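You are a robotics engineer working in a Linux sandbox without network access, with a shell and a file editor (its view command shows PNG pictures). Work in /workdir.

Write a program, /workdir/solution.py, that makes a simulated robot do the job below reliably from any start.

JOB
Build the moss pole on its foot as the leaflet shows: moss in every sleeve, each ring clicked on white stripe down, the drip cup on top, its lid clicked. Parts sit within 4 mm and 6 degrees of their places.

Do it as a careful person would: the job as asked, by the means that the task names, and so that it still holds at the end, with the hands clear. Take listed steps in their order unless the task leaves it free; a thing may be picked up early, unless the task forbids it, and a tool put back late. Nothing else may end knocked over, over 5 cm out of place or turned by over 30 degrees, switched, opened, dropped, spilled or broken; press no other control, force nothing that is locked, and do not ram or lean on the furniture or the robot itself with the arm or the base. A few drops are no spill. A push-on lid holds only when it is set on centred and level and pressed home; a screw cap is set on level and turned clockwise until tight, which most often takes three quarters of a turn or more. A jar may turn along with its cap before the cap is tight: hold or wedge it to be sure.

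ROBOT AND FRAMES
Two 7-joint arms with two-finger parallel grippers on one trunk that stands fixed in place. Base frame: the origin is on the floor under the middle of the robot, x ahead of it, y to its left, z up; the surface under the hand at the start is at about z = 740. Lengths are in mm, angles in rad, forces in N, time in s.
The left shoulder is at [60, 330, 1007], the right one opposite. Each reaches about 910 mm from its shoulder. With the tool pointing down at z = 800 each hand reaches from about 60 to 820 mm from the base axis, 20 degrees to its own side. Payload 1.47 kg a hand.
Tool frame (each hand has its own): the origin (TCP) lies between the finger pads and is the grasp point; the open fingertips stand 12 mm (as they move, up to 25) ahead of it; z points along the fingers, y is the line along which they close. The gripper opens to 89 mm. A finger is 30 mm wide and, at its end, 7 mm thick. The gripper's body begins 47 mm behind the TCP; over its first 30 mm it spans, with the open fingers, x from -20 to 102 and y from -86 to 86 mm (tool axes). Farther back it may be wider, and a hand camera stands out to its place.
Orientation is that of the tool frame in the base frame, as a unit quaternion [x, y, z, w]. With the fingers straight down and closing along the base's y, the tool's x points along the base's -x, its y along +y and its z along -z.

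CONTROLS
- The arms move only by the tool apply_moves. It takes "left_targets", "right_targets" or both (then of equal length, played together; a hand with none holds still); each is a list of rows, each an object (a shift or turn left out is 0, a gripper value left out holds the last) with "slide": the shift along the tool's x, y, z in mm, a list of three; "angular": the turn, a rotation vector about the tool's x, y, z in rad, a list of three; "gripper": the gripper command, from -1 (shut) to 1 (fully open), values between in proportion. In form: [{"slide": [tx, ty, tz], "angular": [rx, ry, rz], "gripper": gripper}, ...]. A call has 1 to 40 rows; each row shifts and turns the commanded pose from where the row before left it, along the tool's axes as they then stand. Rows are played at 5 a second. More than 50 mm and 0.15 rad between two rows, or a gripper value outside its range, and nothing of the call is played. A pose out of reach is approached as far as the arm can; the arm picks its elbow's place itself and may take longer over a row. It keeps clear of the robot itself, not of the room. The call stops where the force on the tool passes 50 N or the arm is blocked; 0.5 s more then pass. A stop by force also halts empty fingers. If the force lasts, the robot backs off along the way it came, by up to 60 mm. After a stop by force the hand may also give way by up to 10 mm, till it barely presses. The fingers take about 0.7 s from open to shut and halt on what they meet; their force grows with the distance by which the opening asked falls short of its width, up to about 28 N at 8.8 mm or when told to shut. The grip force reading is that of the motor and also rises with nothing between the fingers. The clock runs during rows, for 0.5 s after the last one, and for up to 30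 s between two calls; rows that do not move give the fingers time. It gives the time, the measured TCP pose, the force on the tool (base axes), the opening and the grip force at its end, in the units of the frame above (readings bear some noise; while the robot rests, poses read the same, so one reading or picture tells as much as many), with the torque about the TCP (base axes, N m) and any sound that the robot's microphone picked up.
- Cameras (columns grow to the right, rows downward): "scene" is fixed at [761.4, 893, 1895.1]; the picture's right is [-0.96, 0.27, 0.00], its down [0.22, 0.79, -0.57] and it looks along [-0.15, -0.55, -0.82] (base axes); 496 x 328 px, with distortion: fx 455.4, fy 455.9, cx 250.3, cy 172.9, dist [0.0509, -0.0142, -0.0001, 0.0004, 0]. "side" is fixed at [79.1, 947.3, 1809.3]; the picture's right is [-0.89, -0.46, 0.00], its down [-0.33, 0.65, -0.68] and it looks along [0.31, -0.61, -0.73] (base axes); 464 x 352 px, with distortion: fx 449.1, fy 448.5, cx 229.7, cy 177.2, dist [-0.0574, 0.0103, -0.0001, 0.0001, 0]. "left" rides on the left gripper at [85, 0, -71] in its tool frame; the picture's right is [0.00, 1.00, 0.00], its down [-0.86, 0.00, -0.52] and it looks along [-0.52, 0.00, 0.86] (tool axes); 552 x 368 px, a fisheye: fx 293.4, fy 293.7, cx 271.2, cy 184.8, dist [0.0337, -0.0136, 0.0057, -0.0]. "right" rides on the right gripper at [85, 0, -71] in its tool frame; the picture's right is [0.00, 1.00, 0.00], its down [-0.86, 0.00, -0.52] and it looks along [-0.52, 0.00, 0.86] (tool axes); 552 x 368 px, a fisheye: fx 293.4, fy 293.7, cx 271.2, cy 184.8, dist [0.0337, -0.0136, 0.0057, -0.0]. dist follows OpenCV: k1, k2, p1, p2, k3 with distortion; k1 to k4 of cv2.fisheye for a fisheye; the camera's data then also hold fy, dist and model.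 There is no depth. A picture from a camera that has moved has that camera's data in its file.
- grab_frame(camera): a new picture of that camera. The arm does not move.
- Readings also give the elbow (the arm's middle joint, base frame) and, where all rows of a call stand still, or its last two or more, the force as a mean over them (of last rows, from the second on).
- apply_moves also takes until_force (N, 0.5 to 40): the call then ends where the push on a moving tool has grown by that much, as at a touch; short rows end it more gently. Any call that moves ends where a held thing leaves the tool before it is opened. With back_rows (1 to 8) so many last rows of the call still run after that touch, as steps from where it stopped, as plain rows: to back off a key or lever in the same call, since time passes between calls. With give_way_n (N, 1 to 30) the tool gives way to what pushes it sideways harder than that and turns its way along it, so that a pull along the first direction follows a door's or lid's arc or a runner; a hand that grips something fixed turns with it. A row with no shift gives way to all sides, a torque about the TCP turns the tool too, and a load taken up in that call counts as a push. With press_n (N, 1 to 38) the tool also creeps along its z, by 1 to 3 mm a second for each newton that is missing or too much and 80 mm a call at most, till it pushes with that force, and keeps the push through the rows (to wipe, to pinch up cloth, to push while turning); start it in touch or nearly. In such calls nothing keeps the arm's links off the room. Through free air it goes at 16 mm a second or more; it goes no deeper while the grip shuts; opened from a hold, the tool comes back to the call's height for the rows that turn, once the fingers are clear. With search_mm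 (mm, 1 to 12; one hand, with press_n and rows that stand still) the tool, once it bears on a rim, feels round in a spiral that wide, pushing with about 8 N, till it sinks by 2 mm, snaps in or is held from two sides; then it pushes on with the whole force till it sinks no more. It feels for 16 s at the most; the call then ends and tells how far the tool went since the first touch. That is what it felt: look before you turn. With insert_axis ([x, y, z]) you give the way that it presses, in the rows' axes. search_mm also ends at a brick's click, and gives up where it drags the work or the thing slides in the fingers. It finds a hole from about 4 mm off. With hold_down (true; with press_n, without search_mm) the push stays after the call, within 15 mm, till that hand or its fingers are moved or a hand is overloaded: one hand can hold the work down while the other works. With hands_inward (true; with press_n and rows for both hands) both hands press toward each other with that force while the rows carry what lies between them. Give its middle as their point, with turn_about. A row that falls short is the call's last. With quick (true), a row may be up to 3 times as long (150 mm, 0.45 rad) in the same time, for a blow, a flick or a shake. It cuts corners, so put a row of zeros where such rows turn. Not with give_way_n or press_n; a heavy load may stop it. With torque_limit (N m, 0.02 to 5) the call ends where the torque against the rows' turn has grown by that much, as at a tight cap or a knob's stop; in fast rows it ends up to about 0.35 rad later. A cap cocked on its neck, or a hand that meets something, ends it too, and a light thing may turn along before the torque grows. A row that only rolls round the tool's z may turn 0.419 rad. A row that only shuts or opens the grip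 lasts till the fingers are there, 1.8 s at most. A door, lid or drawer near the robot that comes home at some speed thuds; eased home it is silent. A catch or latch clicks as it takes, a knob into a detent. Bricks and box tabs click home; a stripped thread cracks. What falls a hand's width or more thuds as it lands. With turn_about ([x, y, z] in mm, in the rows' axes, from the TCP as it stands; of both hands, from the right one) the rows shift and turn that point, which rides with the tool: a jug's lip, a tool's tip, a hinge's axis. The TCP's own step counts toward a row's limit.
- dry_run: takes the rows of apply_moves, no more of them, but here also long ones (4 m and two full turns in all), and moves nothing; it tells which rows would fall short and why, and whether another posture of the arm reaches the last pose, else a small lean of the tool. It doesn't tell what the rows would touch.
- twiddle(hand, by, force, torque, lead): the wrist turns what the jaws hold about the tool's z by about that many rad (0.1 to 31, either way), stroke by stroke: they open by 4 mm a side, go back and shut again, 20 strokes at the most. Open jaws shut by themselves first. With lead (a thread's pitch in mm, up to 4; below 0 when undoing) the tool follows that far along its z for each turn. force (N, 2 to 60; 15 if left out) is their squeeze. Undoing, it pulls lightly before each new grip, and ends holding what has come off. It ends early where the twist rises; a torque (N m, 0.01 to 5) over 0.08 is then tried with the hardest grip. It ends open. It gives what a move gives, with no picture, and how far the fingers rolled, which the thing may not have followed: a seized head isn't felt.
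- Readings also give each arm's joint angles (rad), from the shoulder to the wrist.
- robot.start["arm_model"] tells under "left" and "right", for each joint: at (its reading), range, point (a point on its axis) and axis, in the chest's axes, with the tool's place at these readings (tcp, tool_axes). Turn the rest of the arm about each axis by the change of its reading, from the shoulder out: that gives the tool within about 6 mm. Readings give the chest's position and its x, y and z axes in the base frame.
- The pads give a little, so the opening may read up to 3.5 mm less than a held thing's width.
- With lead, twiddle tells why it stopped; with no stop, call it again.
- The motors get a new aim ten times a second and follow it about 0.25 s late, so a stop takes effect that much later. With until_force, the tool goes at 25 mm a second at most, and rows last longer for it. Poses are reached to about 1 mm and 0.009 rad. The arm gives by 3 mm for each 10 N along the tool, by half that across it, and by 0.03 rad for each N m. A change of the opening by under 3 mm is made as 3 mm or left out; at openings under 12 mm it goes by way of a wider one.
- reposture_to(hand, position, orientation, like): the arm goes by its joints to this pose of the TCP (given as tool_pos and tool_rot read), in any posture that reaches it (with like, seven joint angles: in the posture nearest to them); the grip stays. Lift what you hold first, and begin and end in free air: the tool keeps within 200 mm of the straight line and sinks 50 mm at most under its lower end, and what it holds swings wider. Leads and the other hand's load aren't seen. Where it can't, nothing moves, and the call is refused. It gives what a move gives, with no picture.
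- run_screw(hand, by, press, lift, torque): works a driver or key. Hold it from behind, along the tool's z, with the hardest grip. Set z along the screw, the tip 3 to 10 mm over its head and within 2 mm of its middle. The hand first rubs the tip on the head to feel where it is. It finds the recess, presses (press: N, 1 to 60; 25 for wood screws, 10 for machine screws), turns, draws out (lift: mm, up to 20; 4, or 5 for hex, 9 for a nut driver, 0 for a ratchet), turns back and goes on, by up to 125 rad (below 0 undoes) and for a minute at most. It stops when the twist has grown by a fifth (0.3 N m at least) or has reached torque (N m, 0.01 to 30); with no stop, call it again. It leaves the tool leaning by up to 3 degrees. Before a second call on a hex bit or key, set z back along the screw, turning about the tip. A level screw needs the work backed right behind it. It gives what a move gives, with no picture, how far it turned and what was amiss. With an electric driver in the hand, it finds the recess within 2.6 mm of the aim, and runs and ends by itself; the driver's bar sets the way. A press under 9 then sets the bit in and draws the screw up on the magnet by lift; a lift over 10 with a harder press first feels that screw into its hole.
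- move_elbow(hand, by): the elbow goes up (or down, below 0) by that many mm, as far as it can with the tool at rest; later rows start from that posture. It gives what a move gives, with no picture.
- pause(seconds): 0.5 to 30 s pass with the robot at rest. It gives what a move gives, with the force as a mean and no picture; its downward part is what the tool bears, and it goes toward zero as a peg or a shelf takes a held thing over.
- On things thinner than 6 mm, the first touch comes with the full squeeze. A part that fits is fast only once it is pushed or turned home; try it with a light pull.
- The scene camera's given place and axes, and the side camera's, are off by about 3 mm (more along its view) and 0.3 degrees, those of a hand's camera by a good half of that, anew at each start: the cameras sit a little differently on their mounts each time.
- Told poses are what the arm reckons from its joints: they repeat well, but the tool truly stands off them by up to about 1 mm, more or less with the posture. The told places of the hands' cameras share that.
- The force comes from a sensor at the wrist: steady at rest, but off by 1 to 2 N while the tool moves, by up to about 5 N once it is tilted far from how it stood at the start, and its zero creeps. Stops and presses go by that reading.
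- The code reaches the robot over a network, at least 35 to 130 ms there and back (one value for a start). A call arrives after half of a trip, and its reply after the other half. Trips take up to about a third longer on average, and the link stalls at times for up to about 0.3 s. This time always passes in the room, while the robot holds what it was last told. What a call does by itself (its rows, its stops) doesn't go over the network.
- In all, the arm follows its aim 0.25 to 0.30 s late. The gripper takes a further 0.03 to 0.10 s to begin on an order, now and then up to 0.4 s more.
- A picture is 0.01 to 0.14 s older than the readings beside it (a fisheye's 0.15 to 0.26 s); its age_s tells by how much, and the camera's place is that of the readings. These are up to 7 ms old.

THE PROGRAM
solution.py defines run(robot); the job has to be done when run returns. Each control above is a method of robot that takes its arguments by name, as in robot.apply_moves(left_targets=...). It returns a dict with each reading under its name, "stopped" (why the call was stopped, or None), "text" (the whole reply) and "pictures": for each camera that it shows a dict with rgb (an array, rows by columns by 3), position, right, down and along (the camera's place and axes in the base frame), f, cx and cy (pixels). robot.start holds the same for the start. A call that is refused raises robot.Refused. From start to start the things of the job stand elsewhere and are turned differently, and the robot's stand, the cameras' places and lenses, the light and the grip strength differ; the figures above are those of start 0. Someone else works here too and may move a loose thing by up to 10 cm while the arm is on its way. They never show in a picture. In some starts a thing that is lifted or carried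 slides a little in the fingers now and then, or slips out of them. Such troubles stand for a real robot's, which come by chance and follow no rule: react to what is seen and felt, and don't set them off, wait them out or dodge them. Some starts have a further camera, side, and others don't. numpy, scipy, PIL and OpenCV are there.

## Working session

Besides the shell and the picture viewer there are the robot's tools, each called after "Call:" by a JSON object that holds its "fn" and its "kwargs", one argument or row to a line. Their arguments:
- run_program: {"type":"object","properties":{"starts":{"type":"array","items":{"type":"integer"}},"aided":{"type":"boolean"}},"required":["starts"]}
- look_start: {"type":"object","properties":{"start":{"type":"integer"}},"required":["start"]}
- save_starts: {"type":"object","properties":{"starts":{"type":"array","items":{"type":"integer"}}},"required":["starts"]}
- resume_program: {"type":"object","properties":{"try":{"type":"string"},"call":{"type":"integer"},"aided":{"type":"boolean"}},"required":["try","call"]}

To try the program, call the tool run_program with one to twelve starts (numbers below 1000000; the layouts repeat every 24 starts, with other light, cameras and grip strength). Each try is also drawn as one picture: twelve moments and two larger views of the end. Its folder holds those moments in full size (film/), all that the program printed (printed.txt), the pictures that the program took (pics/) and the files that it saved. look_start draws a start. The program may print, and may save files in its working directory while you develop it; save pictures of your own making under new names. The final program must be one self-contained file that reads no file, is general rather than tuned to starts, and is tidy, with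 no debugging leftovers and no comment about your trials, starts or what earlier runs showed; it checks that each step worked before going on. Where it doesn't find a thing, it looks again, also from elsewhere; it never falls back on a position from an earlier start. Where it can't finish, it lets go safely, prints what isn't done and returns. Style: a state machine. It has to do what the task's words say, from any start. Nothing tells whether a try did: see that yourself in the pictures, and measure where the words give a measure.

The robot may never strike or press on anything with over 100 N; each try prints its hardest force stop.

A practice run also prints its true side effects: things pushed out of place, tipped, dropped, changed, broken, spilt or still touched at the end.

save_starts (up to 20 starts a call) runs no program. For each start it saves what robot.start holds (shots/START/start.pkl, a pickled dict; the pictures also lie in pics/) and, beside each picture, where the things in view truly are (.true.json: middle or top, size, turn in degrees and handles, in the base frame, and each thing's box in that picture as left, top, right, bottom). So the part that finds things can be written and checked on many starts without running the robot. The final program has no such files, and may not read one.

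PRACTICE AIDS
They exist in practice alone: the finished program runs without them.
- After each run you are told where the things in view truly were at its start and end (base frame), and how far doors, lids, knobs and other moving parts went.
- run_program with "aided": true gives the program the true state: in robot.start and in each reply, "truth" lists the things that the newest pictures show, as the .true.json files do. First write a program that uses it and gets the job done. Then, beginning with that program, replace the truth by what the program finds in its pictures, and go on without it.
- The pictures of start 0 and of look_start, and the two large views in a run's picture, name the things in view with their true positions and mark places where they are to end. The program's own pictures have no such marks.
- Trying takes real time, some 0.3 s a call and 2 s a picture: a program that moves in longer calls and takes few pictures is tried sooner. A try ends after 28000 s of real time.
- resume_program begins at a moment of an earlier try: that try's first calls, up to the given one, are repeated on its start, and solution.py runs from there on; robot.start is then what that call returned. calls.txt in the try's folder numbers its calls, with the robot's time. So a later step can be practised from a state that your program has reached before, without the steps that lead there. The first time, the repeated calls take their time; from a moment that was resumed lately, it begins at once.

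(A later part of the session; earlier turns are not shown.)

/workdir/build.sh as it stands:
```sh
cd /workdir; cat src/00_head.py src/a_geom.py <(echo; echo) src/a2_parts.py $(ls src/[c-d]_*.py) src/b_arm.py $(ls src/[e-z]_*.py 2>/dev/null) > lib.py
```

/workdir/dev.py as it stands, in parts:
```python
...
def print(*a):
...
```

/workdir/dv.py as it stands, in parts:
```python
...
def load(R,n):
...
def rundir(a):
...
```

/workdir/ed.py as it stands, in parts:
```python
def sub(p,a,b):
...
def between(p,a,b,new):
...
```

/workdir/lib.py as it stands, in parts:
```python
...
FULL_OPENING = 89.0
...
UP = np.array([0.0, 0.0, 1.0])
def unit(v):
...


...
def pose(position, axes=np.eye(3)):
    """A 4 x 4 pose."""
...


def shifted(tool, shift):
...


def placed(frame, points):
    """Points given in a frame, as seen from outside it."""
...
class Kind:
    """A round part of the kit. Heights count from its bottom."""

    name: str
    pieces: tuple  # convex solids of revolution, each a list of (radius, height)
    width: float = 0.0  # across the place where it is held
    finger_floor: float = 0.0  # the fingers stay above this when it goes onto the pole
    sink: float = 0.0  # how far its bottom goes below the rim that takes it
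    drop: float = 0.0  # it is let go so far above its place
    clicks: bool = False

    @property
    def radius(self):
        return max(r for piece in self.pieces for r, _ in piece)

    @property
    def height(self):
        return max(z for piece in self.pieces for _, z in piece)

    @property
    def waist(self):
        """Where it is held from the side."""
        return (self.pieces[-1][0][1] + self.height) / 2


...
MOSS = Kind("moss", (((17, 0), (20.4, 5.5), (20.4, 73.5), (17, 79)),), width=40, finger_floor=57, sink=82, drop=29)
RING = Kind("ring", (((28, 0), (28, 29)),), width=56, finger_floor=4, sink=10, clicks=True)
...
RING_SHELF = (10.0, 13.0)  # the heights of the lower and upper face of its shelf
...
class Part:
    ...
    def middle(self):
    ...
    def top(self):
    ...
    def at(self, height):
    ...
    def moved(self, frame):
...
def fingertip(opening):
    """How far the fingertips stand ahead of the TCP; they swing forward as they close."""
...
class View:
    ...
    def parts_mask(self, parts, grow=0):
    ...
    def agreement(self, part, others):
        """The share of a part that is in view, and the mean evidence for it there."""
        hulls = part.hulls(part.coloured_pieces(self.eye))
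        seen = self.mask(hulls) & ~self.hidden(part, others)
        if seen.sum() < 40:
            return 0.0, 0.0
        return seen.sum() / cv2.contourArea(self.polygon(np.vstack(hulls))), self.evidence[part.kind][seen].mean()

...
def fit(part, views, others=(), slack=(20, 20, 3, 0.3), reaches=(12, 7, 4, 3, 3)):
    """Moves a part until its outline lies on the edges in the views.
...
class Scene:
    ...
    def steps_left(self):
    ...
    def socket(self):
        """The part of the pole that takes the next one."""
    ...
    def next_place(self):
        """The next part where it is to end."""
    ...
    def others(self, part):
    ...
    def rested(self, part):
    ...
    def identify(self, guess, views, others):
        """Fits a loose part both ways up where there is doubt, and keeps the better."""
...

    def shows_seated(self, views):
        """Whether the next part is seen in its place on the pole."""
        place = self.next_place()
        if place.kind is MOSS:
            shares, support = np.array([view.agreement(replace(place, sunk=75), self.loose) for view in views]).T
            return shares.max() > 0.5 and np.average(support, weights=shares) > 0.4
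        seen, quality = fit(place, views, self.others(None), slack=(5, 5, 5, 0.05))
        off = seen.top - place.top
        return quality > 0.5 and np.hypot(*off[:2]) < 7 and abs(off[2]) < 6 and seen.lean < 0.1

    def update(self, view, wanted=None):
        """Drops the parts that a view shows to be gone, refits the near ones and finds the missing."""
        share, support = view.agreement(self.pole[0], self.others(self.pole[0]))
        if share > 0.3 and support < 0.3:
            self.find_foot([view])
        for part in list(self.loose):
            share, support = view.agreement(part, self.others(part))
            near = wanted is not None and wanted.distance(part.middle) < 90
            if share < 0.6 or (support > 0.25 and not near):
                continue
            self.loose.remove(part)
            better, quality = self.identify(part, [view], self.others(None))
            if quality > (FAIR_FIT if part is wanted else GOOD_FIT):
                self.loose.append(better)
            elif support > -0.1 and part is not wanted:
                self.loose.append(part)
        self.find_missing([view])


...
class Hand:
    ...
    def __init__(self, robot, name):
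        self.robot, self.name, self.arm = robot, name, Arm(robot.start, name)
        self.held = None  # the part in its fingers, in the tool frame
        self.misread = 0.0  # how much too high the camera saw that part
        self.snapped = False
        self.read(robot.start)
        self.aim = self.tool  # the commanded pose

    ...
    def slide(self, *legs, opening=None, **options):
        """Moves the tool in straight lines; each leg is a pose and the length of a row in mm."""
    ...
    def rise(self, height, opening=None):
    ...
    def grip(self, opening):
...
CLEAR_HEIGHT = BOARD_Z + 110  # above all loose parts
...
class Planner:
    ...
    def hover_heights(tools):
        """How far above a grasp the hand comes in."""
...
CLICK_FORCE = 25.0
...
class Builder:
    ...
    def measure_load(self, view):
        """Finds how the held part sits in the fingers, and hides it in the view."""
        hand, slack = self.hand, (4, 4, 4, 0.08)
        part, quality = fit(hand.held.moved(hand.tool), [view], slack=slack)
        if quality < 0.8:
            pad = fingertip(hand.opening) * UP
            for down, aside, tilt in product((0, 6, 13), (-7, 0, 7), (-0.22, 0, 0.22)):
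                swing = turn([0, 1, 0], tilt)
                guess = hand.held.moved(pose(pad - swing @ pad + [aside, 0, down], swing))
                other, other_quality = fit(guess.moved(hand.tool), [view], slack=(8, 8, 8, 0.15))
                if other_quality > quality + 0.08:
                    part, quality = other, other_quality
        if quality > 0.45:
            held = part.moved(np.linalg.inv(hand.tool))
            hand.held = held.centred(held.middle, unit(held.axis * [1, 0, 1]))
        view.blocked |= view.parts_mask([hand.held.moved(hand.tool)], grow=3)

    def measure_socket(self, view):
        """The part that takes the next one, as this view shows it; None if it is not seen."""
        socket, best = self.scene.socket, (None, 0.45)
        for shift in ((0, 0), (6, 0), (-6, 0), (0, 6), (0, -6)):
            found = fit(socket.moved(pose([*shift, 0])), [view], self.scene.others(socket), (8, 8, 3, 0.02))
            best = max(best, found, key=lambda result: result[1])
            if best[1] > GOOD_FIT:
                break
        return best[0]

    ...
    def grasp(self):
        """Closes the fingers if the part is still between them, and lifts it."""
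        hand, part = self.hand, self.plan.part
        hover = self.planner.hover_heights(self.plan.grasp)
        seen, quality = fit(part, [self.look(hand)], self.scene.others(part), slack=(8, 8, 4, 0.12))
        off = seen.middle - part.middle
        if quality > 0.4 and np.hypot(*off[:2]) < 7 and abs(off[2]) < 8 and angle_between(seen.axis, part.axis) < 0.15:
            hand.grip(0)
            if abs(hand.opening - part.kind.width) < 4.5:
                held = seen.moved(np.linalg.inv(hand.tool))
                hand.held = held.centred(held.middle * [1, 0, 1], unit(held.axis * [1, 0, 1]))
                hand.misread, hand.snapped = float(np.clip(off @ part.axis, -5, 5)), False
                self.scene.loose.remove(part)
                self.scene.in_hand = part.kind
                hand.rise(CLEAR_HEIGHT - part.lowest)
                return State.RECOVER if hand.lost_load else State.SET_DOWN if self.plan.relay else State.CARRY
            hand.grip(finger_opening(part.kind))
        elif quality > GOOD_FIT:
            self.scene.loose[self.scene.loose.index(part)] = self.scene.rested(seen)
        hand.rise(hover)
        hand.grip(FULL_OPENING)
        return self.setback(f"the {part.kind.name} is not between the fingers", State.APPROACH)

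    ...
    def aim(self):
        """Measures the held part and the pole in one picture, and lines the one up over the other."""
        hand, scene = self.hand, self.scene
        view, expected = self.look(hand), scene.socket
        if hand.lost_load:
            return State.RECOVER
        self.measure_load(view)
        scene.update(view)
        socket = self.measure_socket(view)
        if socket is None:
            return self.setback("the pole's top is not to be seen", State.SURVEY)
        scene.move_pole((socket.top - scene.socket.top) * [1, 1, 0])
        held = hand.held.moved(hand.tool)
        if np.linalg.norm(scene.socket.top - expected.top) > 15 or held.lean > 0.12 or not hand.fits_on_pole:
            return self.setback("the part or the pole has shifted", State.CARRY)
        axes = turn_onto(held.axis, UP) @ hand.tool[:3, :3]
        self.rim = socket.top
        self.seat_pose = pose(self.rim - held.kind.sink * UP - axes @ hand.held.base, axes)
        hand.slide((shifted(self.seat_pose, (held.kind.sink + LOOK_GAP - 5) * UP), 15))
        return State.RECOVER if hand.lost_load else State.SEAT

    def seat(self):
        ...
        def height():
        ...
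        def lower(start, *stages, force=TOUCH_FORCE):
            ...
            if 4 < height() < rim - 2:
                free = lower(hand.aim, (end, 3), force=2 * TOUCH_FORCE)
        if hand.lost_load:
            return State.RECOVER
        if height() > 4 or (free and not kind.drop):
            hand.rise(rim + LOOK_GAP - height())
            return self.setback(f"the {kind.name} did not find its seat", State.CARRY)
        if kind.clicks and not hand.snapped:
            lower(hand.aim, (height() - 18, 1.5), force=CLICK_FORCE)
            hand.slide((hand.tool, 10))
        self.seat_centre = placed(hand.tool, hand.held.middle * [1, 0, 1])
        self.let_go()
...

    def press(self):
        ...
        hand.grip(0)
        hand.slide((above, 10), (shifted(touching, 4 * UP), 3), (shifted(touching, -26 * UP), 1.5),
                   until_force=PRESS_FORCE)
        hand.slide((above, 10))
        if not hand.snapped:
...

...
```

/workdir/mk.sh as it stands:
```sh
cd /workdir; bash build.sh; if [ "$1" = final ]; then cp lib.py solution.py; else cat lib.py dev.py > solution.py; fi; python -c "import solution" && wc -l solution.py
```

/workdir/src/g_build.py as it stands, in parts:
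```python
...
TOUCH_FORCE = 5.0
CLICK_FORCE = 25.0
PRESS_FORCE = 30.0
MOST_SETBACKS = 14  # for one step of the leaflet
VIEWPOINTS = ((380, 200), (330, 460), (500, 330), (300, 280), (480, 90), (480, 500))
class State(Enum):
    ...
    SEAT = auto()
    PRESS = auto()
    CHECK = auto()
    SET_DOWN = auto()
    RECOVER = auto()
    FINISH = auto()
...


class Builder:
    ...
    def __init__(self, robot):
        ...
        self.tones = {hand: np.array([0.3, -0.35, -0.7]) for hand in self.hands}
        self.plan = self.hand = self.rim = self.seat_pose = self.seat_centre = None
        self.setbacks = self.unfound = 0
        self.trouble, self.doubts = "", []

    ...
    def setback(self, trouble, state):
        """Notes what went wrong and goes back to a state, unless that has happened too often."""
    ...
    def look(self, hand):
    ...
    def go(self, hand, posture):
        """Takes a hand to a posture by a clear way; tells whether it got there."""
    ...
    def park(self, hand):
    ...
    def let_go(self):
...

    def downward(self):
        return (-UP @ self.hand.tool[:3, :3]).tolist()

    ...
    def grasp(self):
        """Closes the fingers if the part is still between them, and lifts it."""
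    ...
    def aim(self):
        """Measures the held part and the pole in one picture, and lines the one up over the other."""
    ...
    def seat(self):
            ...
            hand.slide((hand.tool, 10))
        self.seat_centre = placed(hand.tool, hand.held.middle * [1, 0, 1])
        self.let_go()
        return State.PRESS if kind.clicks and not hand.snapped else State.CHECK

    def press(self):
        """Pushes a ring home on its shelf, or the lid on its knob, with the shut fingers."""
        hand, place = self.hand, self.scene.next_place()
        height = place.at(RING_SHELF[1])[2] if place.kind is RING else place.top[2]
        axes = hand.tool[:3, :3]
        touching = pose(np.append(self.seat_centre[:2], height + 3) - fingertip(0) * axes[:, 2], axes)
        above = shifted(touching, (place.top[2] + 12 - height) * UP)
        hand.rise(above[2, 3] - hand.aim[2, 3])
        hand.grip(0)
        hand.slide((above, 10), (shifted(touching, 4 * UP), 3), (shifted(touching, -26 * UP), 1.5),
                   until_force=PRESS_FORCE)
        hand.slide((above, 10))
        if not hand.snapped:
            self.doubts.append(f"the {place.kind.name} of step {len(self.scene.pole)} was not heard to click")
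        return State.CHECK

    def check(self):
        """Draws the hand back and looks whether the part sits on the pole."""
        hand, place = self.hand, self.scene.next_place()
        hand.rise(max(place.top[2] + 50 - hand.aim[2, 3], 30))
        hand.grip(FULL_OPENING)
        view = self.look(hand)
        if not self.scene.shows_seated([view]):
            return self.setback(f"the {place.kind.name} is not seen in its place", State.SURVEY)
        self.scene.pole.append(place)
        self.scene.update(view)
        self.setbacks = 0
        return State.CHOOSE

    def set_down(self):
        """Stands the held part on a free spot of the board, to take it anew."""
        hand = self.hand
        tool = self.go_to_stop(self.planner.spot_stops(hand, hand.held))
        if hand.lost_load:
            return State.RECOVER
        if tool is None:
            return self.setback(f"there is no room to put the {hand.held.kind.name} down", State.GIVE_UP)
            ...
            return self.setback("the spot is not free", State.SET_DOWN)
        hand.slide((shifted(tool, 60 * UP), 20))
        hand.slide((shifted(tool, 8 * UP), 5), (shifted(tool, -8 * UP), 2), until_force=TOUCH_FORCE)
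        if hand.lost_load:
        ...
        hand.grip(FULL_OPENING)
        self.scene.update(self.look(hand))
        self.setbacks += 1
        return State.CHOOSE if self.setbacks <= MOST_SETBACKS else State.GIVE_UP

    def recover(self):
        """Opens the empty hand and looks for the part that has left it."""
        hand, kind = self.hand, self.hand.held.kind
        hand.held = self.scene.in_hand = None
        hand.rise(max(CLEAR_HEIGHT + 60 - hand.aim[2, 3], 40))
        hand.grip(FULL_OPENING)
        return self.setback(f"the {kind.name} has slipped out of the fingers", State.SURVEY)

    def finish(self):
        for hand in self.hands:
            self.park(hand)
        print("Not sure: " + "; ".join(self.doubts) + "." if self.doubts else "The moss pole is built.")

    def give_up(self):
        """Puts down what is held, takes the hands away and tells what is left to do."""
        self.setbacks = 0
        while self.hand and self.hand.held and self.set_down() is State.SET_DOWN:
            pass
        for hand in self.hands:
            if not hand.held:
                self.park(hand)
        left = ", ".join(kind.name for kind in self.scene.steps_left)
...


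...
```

```bash
cd /workdir; cat ed.py; python - <<'E'
from ed import *
sub('e_hand','''        self.misread = 0.0  # how much too high the camera saw that part
''','''        self.misreads = []  # how much too high its camera saw each part that stood on the board
''')
sub('e_hand','''    @property
    def lost_load(self):''','''    @property
    def misread(self):
        return float(np.median(self.misreads or [0.0]))

    @property
    def lost_load(self):''')
sub('g_build','''                hand.misread, hand.snapped = float(np.clip(off @ part.axis, -5, 5)), False
''','''                hand.snapped = False
                if part.lean < 0.02:
                    hand.misreads.append(np.clip(off[2], -5, 5))
''')
sub('g_build','''                if other_quality > quality + 0.08:''','''                if other_quality > quality + 0.15:''')
sub('g_build','''        socket, best = self.scene.socket, (None, 0.45)
        for shift in ((0, 0), (6, 0), (-6, 0), (0, 6), (0, -6)):
            found = fit(socket.moved(pose([*shift, 0])), [view], self.scene.others(socket), (8, 8, 3, 0.02))
''','''        socket, best = self.scene.socket, (None, 0.45)
        for shift in ((0, 0), (6, 0), (-6, 0), (0, 6), (0, -6)):
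            guess = socket.moved(pose([*shift, self.hand.misread]))
            found = fit(guess, [view], self.scene.others(socket), slack=(8, 8, 0.7, 0.02))
''')
sub('g_build','''        self.rim = socket.top
''','''        self.rim = scene.socket.top + hand.misread * UP
''')
sub('g_build','''            lower(hand.aim, (height() - 18, 1.5), force=CLICK_FORCE)
            hand.slide((hand.tool, 10))
''','''            touching = hand.aim
            lower(touching, (height() - 18, 1.5), force=CLICK_FORCE)
            hand.slide((shifted(touching, (hand.tool[2, 3] - touching[2, 3]) * UP), 10))
''')
E
bash mk.sh
cat > t_sock.py <<'E'
from dv import *
import re
# socket fits at aim views: old against new slack, error against truth after removing the held part's offset
for R in sys.argv[1:]:
    out=[]; mis={'left':[], 'right':[]}
    for f in sorted(glob.glob(R+'/v*.pkl')):
        n=int(f[-7:-4]); st=pickle.load(open(f,'rb'))['state']
        if st not in('aim','grasp'): continue
        d,v,sc,held=load(R,n)
        if st=='grasp':
            p=min(sc.loose,key=lambda p:np.linalg.norm(p.middle-d['tool'][:3,3]))
            s,q=fit(p,[v],sc.others(p),slack=(8,8,4,.12))
            if p.lean<.02: mis[d['hand']].append(s.middle[2]-p.middle[2])
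            continue
        m=np.median(mis[d['hand']] or [0]); h,qh=fit(held.moved(d['tool']),[v],slack=(4,4,4,.08)); v.blocked|=v.parts_mask([h],grow=3)
        so=sc.socket; res=[]
        for dz,sl in((0,3),(m,.7)):
            best=(None,0)
            for shift in ((0, 0), (6, 0), (-6, 0), (0, 6), (0, -6)):
                r=fit(so.moved(pose([*shift,dz])),[v],sc.others(so),(8,8,sl,.02)); best=max(best,r,key=lambda r:r[1])
                if best[1]>.75: break
            res.append(best)
        dd=res[1][0].top-res[0][0].top
        out.append(f"{so.kind.name[0]}{res[0][1]:.2f}>{res[1][1]:.2f}"+(f"({dd.round(1)} z{res[1][0].top[2]-so.top[2]-m:+.1f})" if np.hypot(*dd[:2])>.8 else ''))
    print(R[5:],' '.join(out))
E
python t_sock.py runs/011_* runs/012_*
```

```text
def sub(p,a,b):
    p='/workdir/'+(p if p.endswith('.py') else 'src/'+p+'.py')
    s=open(p).read(); assert s.count(a)==1,(p,a,s.count(a)); open(p,'w').write(s.replace(a,b))
def between(p,a,b,new):
    p='/workdir/'+(p if p.endswith('.py') else 'src/'+p+'.py')
    s=open(p).read(); i=s.index(a); j=s.index(b,i+1) if b else len(s); open(p,'w').write(s[:i]+new+s[j:])
1727 solution.py
011_start0 f1.00>1.00 s0.90>0.88 s0.99>0.98 r0.94>0.93 s0.91>0.93 s0.95>0.96 r0.99>0.98 s0.89>0.90 s0.88>0.91 r1.00>0.98 c0.97>0.96
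011_start14 f1.00>1.00 s0.84>0.81 s0.75>0.74 r0.90>0.88 s0.96>0.92 s0.92>0.93 r0.90>0.89 s0.79>0.78 s0.85>0.84 r0.99>0.99 c0.91>0.90
011_start3 f1.00>1.00 s0.99>0.99 s0.98>1.00 r0.94>0.92 s1.00>1.00 s0.88>0.86 r1.00>1.00 s0.94>0.91 s0.97>0.97 r1.00>1.00 c0.99>0.99
012_start10 f1.00>1.00 s0.74>0.73 s0.70>0.70 r0.97>0.98 s1.00>1.00 s1.00>1.00 r0.99>0.99 s0.95>0.94 s0.99>1.00 r1.00>1.00 c1.00>1.00
012_start2 f1.00>1.00 s0.78>0.77 s0.67>0.67 r0.92>0.91 s0.97>0.95 s0.97>0.96 r0.79>0.67 s0.85>0.85 s0.95>0.94 r1.00>1.00 c0.98>0.98
012_start4 f1.00>1.00 s0.98>0.97 s0.71>0.70 r0.91>0.90 s1.00>0.99 s0.98>0.99 r0.99>0.99 s0.94>0.90([-0.9  0.  -2.6] z+0.1) s0.99>1.00 r1.00>1.00 c0.98>0.98
012_start5 f1.00>1.00 s0.69>0.69 s0.84>0.83 r0.91>0.89 s0.97>0.96 s0.92>0.92 r0.84>0.62 s0.82>0.81 s0.99>0.99 r0.98>0.98 c1.00>1.00
012_start6 f0.86>0.99([2.  1.2 4.4] z-0.0) f1.00>1.00 s0.68>0.67([-0.2  0.8 -2.6] z+0.2) s0.78>0.78 r0.92>0.91 s0.88>0.96 s0.92>0.95 r0.98>0.98 s1.00>1.00 s1.00>1.00 r1.00>1.00 c0.91>0.91
012_start7 f1.00>1.00 s0.87>0.87 s0.84>0.84 r0.92>0.91 s0.97>0.97 s0.94>0.94 r0.96>0.99 s0.93>0.93 s1.00>1.00 r0.98>0.98 r1.00>1.00 c0.99>0.99
012_start8 f1.00>1.00 s0.80>0.75 s0.91>0.91 r0.94>0.94 s0.98>0.98 s0.97>0.98 r0.99>0.99 s0.92>0.85 s0.98>0.98 r0.99>0.99 c0.91>0.91
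012_start9 f1.00>1.00 s0.96>0.95 s0.77>0.76 r0.93>0.92 s0.99>0.99 s0.98>0.99 r0.95>0.94 s1.00>0.99 s0.90>0.90 r1.00>1.00 c0.84>0.84
```

```bash
cd /workdir; grep -h "check->" runs/011_*/log.txt runs/012_*/log.txt | grep -o "[a-z]*\[.*q[0-9.]*" | awk '{split($0,a,"["); print $NF, a[1]}' | sort | head -8 | tr '\n' ';'; grep -n -A6 "set_down" runs/012_start4/log.txt | cut -c1-200 | head; cat > t_x.py <<'E'
from dv import *
d,v,sc,held=load(rundir('12:4'),36)
p=[p for p in sc.loose if p.kind is MOSS][0]; print(p.middle,p.lean,v.agreement(p,sc.others(p)),[t['centre'] for t in d['truth'] if 'moss' in t['name']])
sc.loose.remove(p); r=sc.identify(p,[v],sc.others(None)); print(r[0].middle,r[0].lean,r[1])
E
python t_x.py; python dv.py 12:4 om 36
```

```text
q0.57 sleeve;q0.63 sleeve;q0.65 sleeve;q0.68 sleeve;q0.69 cup;q0.70 sleeve;q0.74 cup;q0.75 sleeve;64: 291.1 v36 set_down->CHOOSE cpu0.7 
65- 291.1 v36 choose->SURVEY cpu0.0 
66- 324.4 v40 survey->CHOOSE cpu1.3 board[484.0, -76.0] moss[480.8, 81.5, 788.5]/0 ring[353.3, -402.6, 763.5]/0 lid[462.7, -472.2, 762.5]/0 cup[405.4, -316.9, 774.0]/0 foot[492.3, -77.9, 763.0]/0 slee
67- 331.6 v40 choose->APPROACH cpu1.8 right moss[480.8, 81.5, 788.5]/0 relay=False cost7.2 z[0.0, 0.0, -1.0] q[1.4, 0.6, -0.8, 1.6, 0.4, 1.1, 1.8]
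68- 336.4 v41 approach->GRASP cpu0.1 moss[481.5, 81.8, 788.5]/0
69- 340.7 v42 grasp->CARRY cpu0.1 moss[481.8, 82.0, 786.4]/1 q0.93 held[-0.5, -0.0, 83.0] tilt1.1 w40.4
70-      refused it found no way there; nothing moved
[480.28498632  79.73957826 788.5       ] 0.0 (np.float64(1.0273443976731416), np.float64(0.9044152184124001)) [[492.0, -76.0, 891.0], [492.0, -77.0, 803.0], [481.0, 83.0, 788.0], [485.0, -75.0, 744.0], [827.0, -157.0, 873.0]]
[479.84943846  79.67745738 788.5       ] 0.0 0.9457352133854479
```

View /workdir/v/a.png

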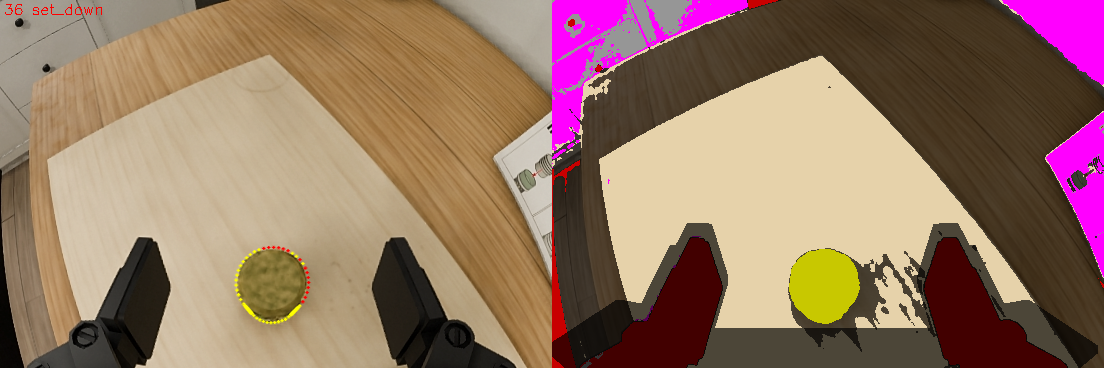

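```bash
cd /workdir; cat > t_x.py <<'E'
from dv import *
for n in (33,34,35,36,37):
    d,v,sc,held=load(rundir('12:4'),n); print(n,d['state'],[(p.kind.name,p.middle.round().tolist()) for p in sc.loose],held and held.kind.name, len(sc.pole), sc.unfound)
E
python t_x.py; sed -n 56,66p runs/012_start4/log.txt | cut -c1-200;  python dv.py 12:4 om 33 35
```

```text
33 approach [('ring', [353.0, -402.0, 764.0]), ('lid', [462.0, -472.0, 762.0]), ('cup', [405.0, -316.0, 774.0]), ('moss', [380.0, 387.0, 760.0])] None 8 0
34 grasp [('ring', [351.0, -423.0, 764.0]), ('cup', [405.0, -316.0, 774.0]), ('moss', [381.0, 386.0, 760.0])] None 8 1
35 set_down [('ring', [351.0, -423.0, 764.0]), ('cup', [405.0, -316.0, 774.0])] moss 8 1
36 set_down [('ring', [351.0, -423.0, 764.0]), ('cup', [405.0, -316.0, 774.0]), ('moss', [480.0, 80.0, 788.0])] None 8 1
37 survey [('ring', [351.0, -423.0, 764.0]), ('cup', [405.0, -316.0, 774.0]), ('moss', [480.0, 80.0, 788.0])] None 8 1
 250.1 v31 aim->SEAT cpu0.1  held[-0.4, 0.9, 77.8] tilt1.1 w48.0 qh0.94 n2 rim[490.8, -78.0, 954.4] qs0.99 seat[489.4, -77.8, 1016.2]
      !255.3 left at [488.7, -78.3, 1014.5] F[0.2, -0.3, 0.6] w48.0  the force on the tool changed by as much as was asked []
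 256.6 v31 seat->CHECK cpu0.0  at[489.0, -77.4, 1014.9] snapped=False
 260.1 v32 check->CHOOSE cpu0.1 sleeve[491.2, -78.6, 980.1]/1 q0.78
 263.9 v32 choose->APPROACH cpu1.3 left moss[379.8, 386.9, 760.4]/90 relay=True cost16.5 z[0.02, -0.5, -0.87] q[0.5, -0.3, -1.0, 2.6, 0.2, 1.0, 1.1]
 271.0 v33 approach->GRASP cpu0.7 moss[380.8, 385.9, 760.4]/90
 275.8 v34 grasp->SET_DOWN cpu0.1 moss[381.1, 386.5, 762.9]/90 q0.86 held[-34.9, 0.0, 31.6] tilt49.7 w40.4
      !286.2 left at [475.0, 71.8, 791.1] F[0.7, -0.9, -0.1] w40.4  the force on the tool changed by as much as was asked []
 291.1 v36 set_down->CHOOSE cpu0.7 
 291.1 v36 choose->SURVEY cpu0.0 
 324.4 v40 survey->CHOOSE cpu1.3 board[484.0, -76.0] moss[480.8, 81.5, 788.5]/0 ring[353.3, -402.6, 763.5]/0 lid[462.7, -472.2, 762.5]/0 cup[405.4, -316.9, 774.0]/0 foot[492.3, -77.9, 763.0]/0 sleeve[
```

View /workdir/v/a.png

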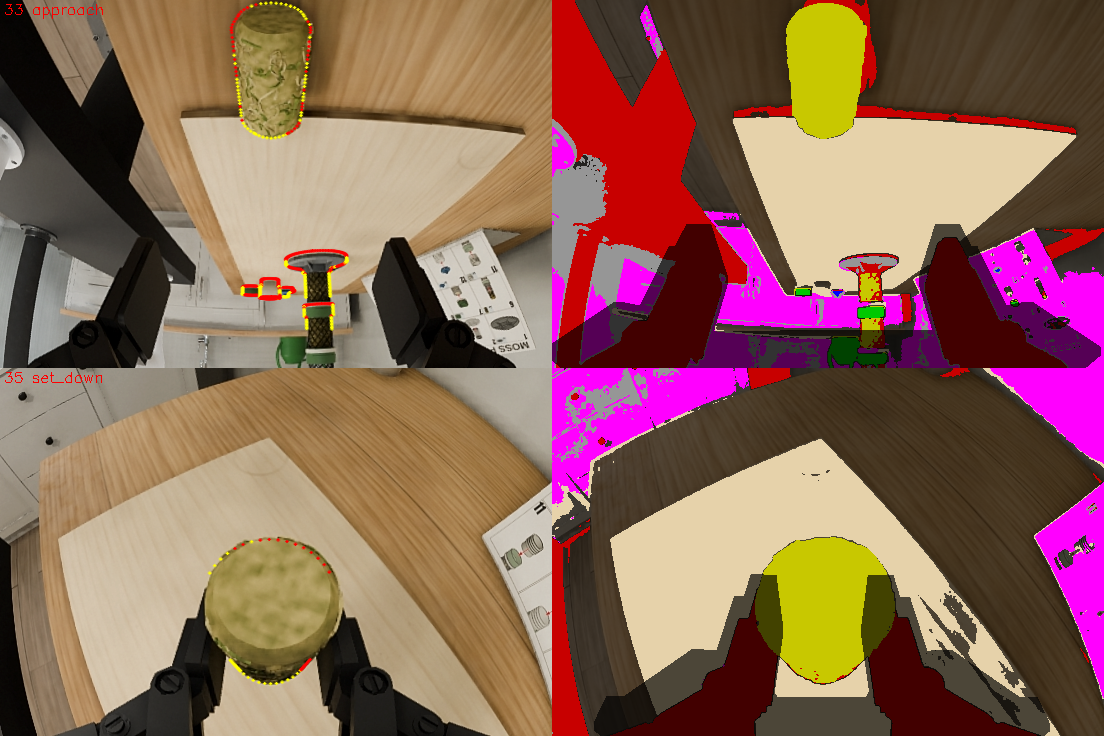

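```bash
cd /workdir; python - <<'E'
from ed import *
sub('c_vision','''        """The share of a part that is in view, and the mean evidence for it there."""
''','''        """The share of a part that is in view, and the mean evidence for it there.

        A glancing look counts for nothing.
        """
''')
sub('c_vision','''        if seen.sum() < 40:
''','''        if seen.sum() < 40 or unit(self.eye - part.middle)[2] < 0.4:
''')
between('d_scene','    def shows_seated','    def update','''    def find_seated(self, view, misread):
        """The next part as a view shows it in its place on the pole, or None."""
        place = self.next_place().moved(pose(misread * UP))
        if place.kind is MOSS:
            share, support = view.agreement(replace(place, sunk=MOSS.height - 4), self.loose)
            return place if share > 0.5 and support > 0.4 else None
        seen, quality = fit(place, [view], self.others(None), slack=(5, 5, 3, 0.05))
        off = seen.top - place.top
        return seen if quality > 0.45 and np.hypot(*off[:2]) < 7 and abs(off[2]) < 6 and seen.lean < 0.1 else None

''')
sub('g_build','''        self.plan = self.hand = self.rim = self.seat_pose = self.seat_centre = None
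        self.setbacks = self.unfound = 0
''','''        self.plan = self.hand = self.rim = self.seat_pose = self.seated = None
        self.setbacks = self.presses = self.unfound = 0
''')
sub('g_build','''    def downward(self):''','''    def put_down(self, tool):
        """Lowers the held part to that pose of the tool, or until it touches, and lets go."""
        hand = self.hand
        hand.slide((shifted(tool, 60 * UP), 10), (shifted(tool, 8 * UP), 5), (shifted(tool, -8 * UP), 2),
                   until_force=TOUCH_FORCE)
        self.scene.loose.append(self.scene.rested(hand.held.moved(hand.tool)))
        self.let_go()
        hand.rise(self.planner.hover_heights(hand.aim))
        hand.grip(FULL_OPENING)

    def downward(self):''')
between('g_build','''        self.seat_centre = placed(''','''    def set_down''','''        self.let_go()
        return State.CHECK

    def check(self):
        """Draws the hand back and looks whether the part sits on the pole."""
        hand, place = self.hand, self.scene.next_place()
        for _ in range(2):
            hand.rise(max(place.top[2] + 50 - hand.aim[2, 3], 30))
            hand.grip(FULL_OPENING)
            view = self.look(hand)
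            self.seated = self.scene.find_seated(view, hand.misread)
            if self.seated:
                break
        else:
            return self.setback(f"the {place.kind.name} is not seen in its place", State.SURVEY)
        if place.kind.clicks and not hand.snapped:
            if self.presses < 2:
                return State.PRESS
            self.doubts.append(f"the {place.kind.name} of step {len(self.scene.pole)} was not heard to click")
        self.scene.pole.append(place)
        self.scene.update(view)
        self.setbacks = self.presses = 0
        return State.CHOOSE

    def press(self):
        """Pushes a ring home on its shelf, or the lid on its knob, with the shut fingers."""
        hand, place = self.hand, self.scene.next_place()
        height = place.at(RING_SHELF[1])[2] if place.kind is RING else place.top[2]
        axes = hand.tool[:3, :3]
        touching = pose(np.append(self.seated.top[:2], height + 3) - fingertip(0) * axes[:, 2], axes)
        above = shifted(touching, (place.top[2] + 12 - height) * UP)
        hand.grip(0)
        if hand.slide((above, 10), (shifted(touching, 6 * UP), 3), until_force=TOUCH_FORCE):
            hand.slide((shifted(touching, -26 * UP), 1.5), until_force=PRESS_FORCES[self.presses])
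        hand.slide((above, 10))
        self.presses += 1
        return State.CHECK

''')
sub('g_build','PRESS_FORCE = 30.0\n','PRESS_FORCES = (30.0, 38.0)\n')
sub('g_build','if self.presses < 2:','if self.presses < len(PRESS_FORCES):')
sub('g_build','''    PRESS = auto()
    CHECK = auto()
''','''    CHECK = auto()
    PRESS = auto()
''')
between('g_build','''        hand.slide((shifted(tool, 60 * UP), 20))
        hand.slide((shifted(tool, 8''','''        self.scene.update(self.look(hand))
        self.setbacks += 1''','''        self.put_down(tool)
''')
between('g_build','    def recover','    def finish','''    def recover(self):
        """Opens the empty hand and looks for the part that has left it, on the pole if it was over that."""
        hand, part = self.hand, self.hand.held.moved(self.hand.tool)
        over_pole = np.hypot(*(part.base - self.scene.socket.top)[:2]) < 90 and part.kind is self.scene.steps_left[0]
        self.let_go()
        hand.rise(max(CLEAR_HEIGHT + 60 - hand.aim[2, 3], 20))
        hand.grip(FULL_OPENING)
        return self.setback(f"the {part.kind.name} has slipped out of the fingers",
                            State.CHECK if over_pole else State.SURVEY)

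''')
between('g_build','    def give_up','        left = ','''    def give_up(self):
        """Puts back what is held, takes the hands away and tells what is left to do."""
        if self.hand and self.hand.held:
            self.go(self.hand, self.plan.posture)
            self.put_down(shifted(self.hand.aim, (self.plan.grasp[2, 3] - self.hand.aim[2, 3]) * UP))
        for hand in self.hands:
            self.park(hand)
''')
E
bash mk.sh; sed -n '/def set_down/,/def recover/p' src/g_build.py
```

```text
1739 solution.py
    def set_down(self):
        """Stands the held part on a free spot of the board, to take it anew."""
        hand = self.hand
        tool = self.go_to_stop(self.planner.spot_stops(hand, hand.held))
        if hand.lost_load:
            return State.RECOVER
        if tool is None:
            return self.setback(f"there is no room to put the {hand.held.kind.name} down", State.GIVE_UP)
        planned, view = hand.held.moved(tool), self.look(hand)
        self.measure_load(view)
        self.scene.update(view)
        axes = turn_onto(tool[:3, :3] @ hand.held.axis, planned.axis) @ tool[:3, :3]
        tool = pose(planned.middle - axes @ hand.held.middle, axes)
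        if (min(part.distance(planned.middle) for part in self.scene.parts) < planned.kind.radius + 15
                or not self.planner.can_slide(hand, tool, hand.opening, [])):
            return self.setback("the spot is not free", State.SET_DOWN)
        self.put_down(tool)
        self.scene.update(self.look(hand))
        self.setbacks += 1
        return State.CHOOSE if self.setbacks <= MOST_SETBACKS else State.GIVE_UP

    def recover(self):
```

```bash
cd /workdir; python - <<'E'
from ed import *
sub('g_build','''        if hand.slide((above, 10), (shifted(touching, 6 * UP), 3), until_force=TOUCH_FORCE):
            hand.slide((shifted(touching, -26 * UP), 1.5), until_force=PRESS_FORCES[self.presses])
''','''        hand.slide((above, 10), (shifted(touching, 4 * UP), 3), (shifted(touching, -26 * UP), 1.5),
                   until_force=PRESS_FORCES[self.presses])
''')
E
bash mk.sh; (OMP_NUM_THREADS=1 python t_survey.py $(seq 0 11) > /tmp/a.txt 2>&1 &  OMP_NUM_THREADS=1 python t_survey.py $(seq 12 23) > /tmp/b.txt 2>&1; wait); cat /tmp/a.txt /tmp/b.txt | grep -E "MISS|FALSE|TILT|Error"
```

```text
1739 solution.py
```

Call:
{"fn": "run_program", "kwargs": {
  "starts": [11,12,13,15,16,17],
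  "aided": true
}}

```text
start 11: the program ran to its end; ended at 449 s after 261 calls; force stops 0; side effects: none; picture: runs/013_start11/film.png
truly, at the start (base frame, mm): cast pole foot middle [377.0, 20.0, 763.0], turned 59.0 degrees; black mesh sleeve middle [271.0, 414.0, 791.0], turned -88.0 degrees; pressed moss core middle [490.0, 322.0, 788.0], turned 103.0 degrees; black mesh sleeve middle [383.0, 444.0, 791.0], turned -107.0 degrees; pressed moss core middle [236.0, 129.0, 788.0], turned 54.0 degrees; black mesh sleeve middle [411.0, 373.0, 791.0], turned -176.0 degrees; pressed moss core middle [254.0, 263.0, 788.0], turned 115.0 degrees; white drip cup middle [233.0, -119.0, 774.0], turned -117.0 degrees; green joining ring middle [222.0, 6.0, 763.0], turned -61.0 degrees; green joining ring middle [489.0, -171.0, 763.0], turned -15.0 degrees; green joining ring middle [266.0, -374.0, 763.0], turned -2.0 degrees; blue drip lid middle [475.0, -260.0, 762.0], turned -123.0 degrees; moss pole kit board middle [386.0, 29.0, 744.0], turned -89.0 degrees; moss pole leaflet middle [751.0, -83.0, 873.0], turned -109.0 degrees
truly, at the end (base frame, mm): cast pole foot middle [377.0, 20.0, 763.0], turned 59.0 degrees; black mesh sleeve middle [377.0, 20.0, 979.0], turned -147.0 degrees; pressed moss core middle [378.0, 20.0, 891.0], turned 33.0 degrees; black mesh sleeve middle [377.0, 20.0, 891.0], turned 146.0 degrees; pressed moss core middle [377.0, 19.0, 803.0], turned 50.0 degrees; black mesh sleeve middle [378.0, 20.0, 803.0], turned 90.0 degrees; pressed moss core middle [378.0, 20.0, 979.0], turned 68.0 degrees; white drip cup middle [377.0, 19.0, 1050.0], turned -131.0 degrees; green joining ring middle [377.0, 20.0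, 939.0], turned -47.0 degrees; green joining ring middle [378.0, 20.0, 851.0], turned -4.0 degrees; green joining ring middle [377.0, 20.0, 1027.0], turned 54.0 degrees; blue drip lid middle [377.0, 19.0, 1082.0], turned -61.0 degrees
Step 1: the sleeve is not where it was seen.
The moss pole is built.

start 12: the program ran to its end; ended at 421 s after 251 calls; force stops 0; side effects: none; picture: runs/013_start12/film.png
truly, at the start (base frame, mm): cast pole foot middle [418.0, 39.0, 763.0], turned -89.0 degrees; black mesh sleeve middle [224.0, 57.0, 791.0], turned -69.0 degrees; pressed moss core middle [233.0, 162.0, 788.0], turned -81.0 degrees; black mesh sleeve middle [510.0, 408.0, 791.0], turned -170.0 degrees; pressed moss core middle [277.0, 313.0, 788.0], turned -169.0 degrees; black mesh sleeve middle [416.0, 380.0, 791.0], turned -55.0 degrees; pressed moss core middle [266.0, 387.0, 788.0], turned 33.0 degrees; white drip cup middle [307.0, -145.0, 774.0], turned -42.0 degrees; green joining ring middle [307.0, 153.0, 763.0], turned -78.0 degrees; green joining ring middle [513.0, -101.0, 763.0], turned 45.0 degrees; green joining ring middle [246.0, -383.0, 761.0], turned 176.0 degrees; blue drip lid middle [369.0, -375.0, 762.0], turned 1.0 degrees; moss pole kit board middle [383.0, 39.0, 744.0], turned -89.0 degrees; moss pole leaflet middle [715.0, -79.0, 873.0], turned -104.0 degrees
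truly, at the end (base frame, mm): cast pole foot middle [418.0, 39.0, 763.0], turned -89.0 degrees; black mesh sleeve middle [418.0, 39.0, 803.0], turned -38.0 degrees; pressed moss core middle [418.0, 38.0, 803.0], turned -114.0 degrees; black mesh sleeve middle [419.0, 39.0, 891.0], turned 116.0 degrees; pressed moss core middle [419.0, 38.0, 891.0], turned 177.0 degrees; black mesh sleeve middle [419.0, 39.0, 979.0], turned -131.0 degrees; pressed moss core middle [419.0, 38.0, 979.0], turned 61.0 degrees; white drip cup middle [419.0, 38.0, 1050.0], turned -27.0 degrees; green joining ring middle [418.0, 39.0, 851.0], turned -90.0 degrees; green joining ring middle [419.0, 39.0, 939.0], turned 62.0 degrees; green joining ring middle [419.0, 39.0, 1027.0], turned -172.0 degrees; blue drip lid middle [419.0, 38.0, 1082.0], turned 75.0 degrees
Step 8: the moss is not where it was seen.
The moss pole is built.

start 13: the program ran to its end; ended at 365 s after 301 calls; force stops 0; side effects: none; picture: runs/013_start13/film.png
truly, at the start (base frame, mm): cast pole foot middle [415.0, -179.0, 763.0], turned -92.0 degrees; black mesh sleeve middle [261.0, 91.0, 791.0], turned -176.0 degrees; pressed moss core middle [516.0, -201.0, 788.0], turned 79.0 degrees; black mesh sleeve middle [465.0, 88.0, 791.0], turned -75.0 degrees; pressed moss core middle [371.0, 41.0, 788.0], turned -42.0 degrees; black mesh sleeve middle [386.0, 155.0, 791.0], turned 178.0 degrees; pressed moss core middle [526.0, 195.0, 788.0], turned -69.0 degrees; white drip cup middle [421.0, -294.0, 774.0], turned 93.0 degrees; green joining ring middle [219.0, -426.0, 763.0], turned 120.0 degrees; green joining ring middle [269.0, -107.0, 763.0], turned 2.0 degrees; green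 joining ring middle [505.0, -380.0, 763.0], turned -58.0 degrees; blue drip lid middle [458.0, -487.0, 762.0], turned -12.0 degrees; moss pole kit board middle [380.0, -178.0, 744.0], turned -92.0 degrees; moss pole leaflet middle [671.0, -348.0, 873.0], turned -90.0 degrees
truly, at the end (base frame, mm): cast pole foot middle [415.0, -179.0, 763.0], turned -92.0 degrees; black mesh sleeve middle [416.0, -180.0, 979.0], turned 109.0 degrees; pressed moss core middle [414.0, -180.0, 803.0], turned 46.0 degrees; black mesh sleeve middle [415.0, -179.0, 803.0], turned -117.0 degrees; pressed moss core middle [415.0, -181.0, 891.0], turned -54.0 degrees; black mesh sleeve middle [415.0, -180.0, 891.0], turned 134.0 degrees; pressed moss core middle [417.0, -180.0, 979.0], turned -169.0 degrees; white drip cup middle [421.0, -294.0, 774.0], turned 93.0 degrees; green joining ring middle [223.0, -423.0, 763.0], turned 130.0 degrees; green joining ring middle [415.0, -180.0, 939.0], turned -73.0 degrees; green joining ring middle [415.0, -179.0, 851.0], turned -44.0 degrees; blue drip lid middle [458.0, -487.0, 762.0], turned -12.0 degrees
Step 9: the ring cannot go on the pole as it is held.
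Step 9: there is no room to put the ring down.
Not done, because there is no room to put the ring down. Still to go on the pole: ring, cup, lid.

start 15: the program ran to its end; ended at 422 s after 260 calls; force stops 0; side effects: none; picture: runs/013_start15/film.png
truly, at the start (base frame, mm): cast pole foot middle [515.0, -10.0, 763.0], turned -90.0 degrees; black mesh sleeve middle [330.0, 264.0, 791.0], turned 120.0 degrees; pressed moss core middle [386.0, -50.0, 788.0], turned -54.0 degrees; black mesh sleeve middle [340.0, 187.0, 791.0], turned 161.0 degrees; pressed moss core middle [572.0, 404.0, 788.0], turned -77.0 degrees; black mesh sleeve middle [438.0, 301.0, 791.0], turned -110.0 degrees; pressed moss core middle [536.0, 146.0, 788.0], turned -74.0 degrees; white drip cup middle [384.0, 41.0, 774.0], turned 48.0 degrees; green joining ring middle [516.0, -128.0, 763.0], turned -52.0 degrees; green joining ring middle [355.0, -148.0, 763.0], turned -118.0 degrees; green joining ring middle [332.0, -246.0, 763.0], turned 107.0 degrees; blue drip lid middle [576.0, -299.0, 762.0], turned 169.0 degrees; moss pole kit board middle [480.0, -10.0, 744.0], turned -90.0 degrees
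truly, at the end (base frame, mm): cast pole foot middle [515.0, -10.0, 763.0], turned -90.0 degrees; black mesh sleeve middle [516.0, -9.0, 891.0], turned 60.0 degrees; pressed moss core middle [516.0, -9.0, 891.0], turned -42.0 degrees; black mesh sleeve middle [516.0, -10.0, 803.0], turned 116.0 degrees; pressed moss core middle [516.0, -10.0, 979.0], turned -163.0 degrees; black mesh sleeve middle [516.0, -9.0, 979.0], turned 174.0 degrees; pressed moss core middle [516.0, -11.0, 803.0], turned -101.0 degrees; white drip cup middle [516.0, -9.0, 1050.0], turned -11.0 degrees; green joining ring middle [516.0, -10.0, 851.0], turned -8.0 degrees; green joining ring middle [516.0, -9.0, 939.0], turned -88.0 degrees; green joining ring middle [516.0, -9.0, 1027.0], turned 165.0 degrees; blue drip lid middle [516.0, -9.0, 1082.0], turned -146.0 degrees
Step 5: the moss is not where it was seen.
The moss pole is built.

start 16: the program ran to its end; ended at 764 s after 331 calls; force stops 0; side effects: none; picture: runs/013_start16/film.png
truly, at the start (base frame, mm): cast pole foot middle [434.0, -201.0, 763.0], turned 81.0 degrees; black mesh sleeve middle [569.0, 89.0, 791.0], turned 81.0 degrees; pressed moss core middle [291.0, 48.0, 788.0], turned 36.0 degrees; black mesh sleeve middle [416.0, -1.0, 791.0], turned 162.0 degrees; pressed moss core middle [288.0, 295.0, 788.0], turned -47.0 degrees; black mesh sleeve middle [492.0, 194.0, 791.0], turned -104.0 degrees; pressed moss core middle [490.0, 45.0, 788.0], turned -122.0 degrees; white drip cup middle [306.0, -150.0, 774.0], turned 10.0 degrees; green joining ring middle [318.0, -60.0, 763.0], turned 26.0 degrees; green joining ring middle [310.0, -378.0, 763.0], turned 171.0 degrees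; green joining ring middle [349.0, -478.0, 763.0], turned -134.0 degrees; blue drip lid middle [555.0, -408.0, 762.0], turned -116.0 degrees; moss pole kit board middle [430.0, -110.0, 744.0], turned -90.0 degrees
truly, at the end (base frame, mm): cast pole foot middle [434.0, -201.0, 763.0], turned 81.0 degrees; black mesh sleeve middle [653.0, 106.0, 764.0], turned 77.0 degrees; pressed moss core middle [436.0, -202.0, 891.0], turned -9.0 degrees; black mesh sleeve middle [435.0, -201.0, 803.0], turned 103.0 degrees; pressed moss core middle [288.0, 295.0, 788.0], turned -47.0 degrees; black mesh sleeve middle [435.0, -201.0, 891.0], turned -162.0 degrees; pressed moss core middle [435.0, -202.0, 803.0], turned 175.0 degrees; white drip cup middle [306.0, -150.0, 774.0], turned 10.0 degrees; green joining ring middle [435.0, -201.0, 851.0], turned 41.0 degrees; green joining ring middle [310.0, -378.0, 763.0], turned 171.0 degrees; green joining ring middle [435.0, -201.0, 939.0], turned -59.0 degrees; blue drip lid middle [555.0, -408.0, 762.0], turned -116.0 degrees
Step 1: the sleeve has slipped out of the fingers.
Step 7: there is no clear way to a sleeve.
Step 7: there is no clear way to a sleeve.
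Step 7: there is no clear way to a sleeve.
Step 7: there is no clear way to a sleeve.
Step 7: there is no clear way to a sleeve.
Step 7: there is no clear way to a sleeve.
Step 7: there is no clear way to a sleeve.
Step 7: there is no clear way to a sleeve.
Step 7: there is no clear way to a sleeve.
Step 7: there is no clear way to a sleeve.
Step 7: there is no clear way to a sleeve.
Step 7: there is no clear way to a sleeve.
Step 7: there is no clear way to a sleeve.
Step 7: there is no clear way to a sleeve.
Step 7: there is no clear way to a sleeve.
Not done, because there is no clear way to a sleeve. Still to go on the pole: sleeve, moss, ring, cup, lid.

start 17: the program ran to its end; ended at 369 s after 327 calls; force stops 0; side effects: none; picture: runs/013_start17/film.png
truly, at the start (base frame, mm): cast pole foot middle [451.0, 32.0, 763.0], turned -169.0 degrees; black mesh sleeve middle [572.0, -45.0, 791.0], turned 123.0 degrees; pressed moss core middle [316.0, 107.0, 788.0], turned 102.0 degrees; black mesh sleeve middle [557.0, 300.0, 791.0], turned -175.0 degrees; pressed moss core middle [382.0, 272.0, 788.0], turned -177.0 degrees; black mesh sleeve middle [459.0, 337.0, 791.0], turned 99.0 degrees; pressed moss core middle [307.0, 265.0, 788.0], turned -150.0 degrees; white drip cup middle [314.0, -165.0, 774.0], turned -55.0 degrees; green joining ring middle [314.0, -56.0, 763.0], turned -146.0 degrees; green joining ring middle [261.0, -300.0, 762.0], turned -120.0 degrees; green joining ring middle [350.0, -361.0, 763.0], turned -74.0 degrees; blue drip lid middle [529.0, -325.0, 762.0], turned -154.0 degrees; moss pole kit board middle [430.0, 40.0, 744.0], turned -90.0 degrees; moss pole leaflet middle [769.0, -57.0, 873.0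], turned -83.0 degrees
truly, at the end (base frame, mm): cast pole foot middle [451.0, 32.0, 763.0], turned -169.0 degrees; black mesh sleeve middle [451.0, 32.0, 803.0], turned 138.0 degrees; pressed moss core middle [453.0, 31.0, 803.0], turned 93.0 degrees; black mesh sleeve middle [451.0, 32.0, 891.0], turned -175.0 degrees; pressed moss core middle [450.0, 31.0, 891.0], turned 141.0 degrees; black mesh sleeve middle [451.0, 32.0, 979.0], turned 38.0 degrees; pressed moss core middle [451.0, 32.0, 979.0], turned 160.0 degrees; white drip cup middle [314.0, -165.0, 774.0], turned -55.0 degrees; green joining ring middle [451.0, 32.0, 851.0], turned -146.0 degrees; green joining ring middle [451.0, 32.0, 939.0], turned -33.0 degrees; green joining ring middle [350.0, -359.0, 763.0], turned -75.0 degrees; blue drip lid middle [529.0, -325.0, 762.0], turned -154.0 degrees
Step 6: the part or the pole has shifted.
Step 6: the ring cannot go on the pole as it is held.
Step 9: the ring cannot go on the pole as it is held.
Step 9: there is no room to put the ring down.
Not done, because there is no room to put the ring down. Still to go on the pole: ring, cup, lid.
```

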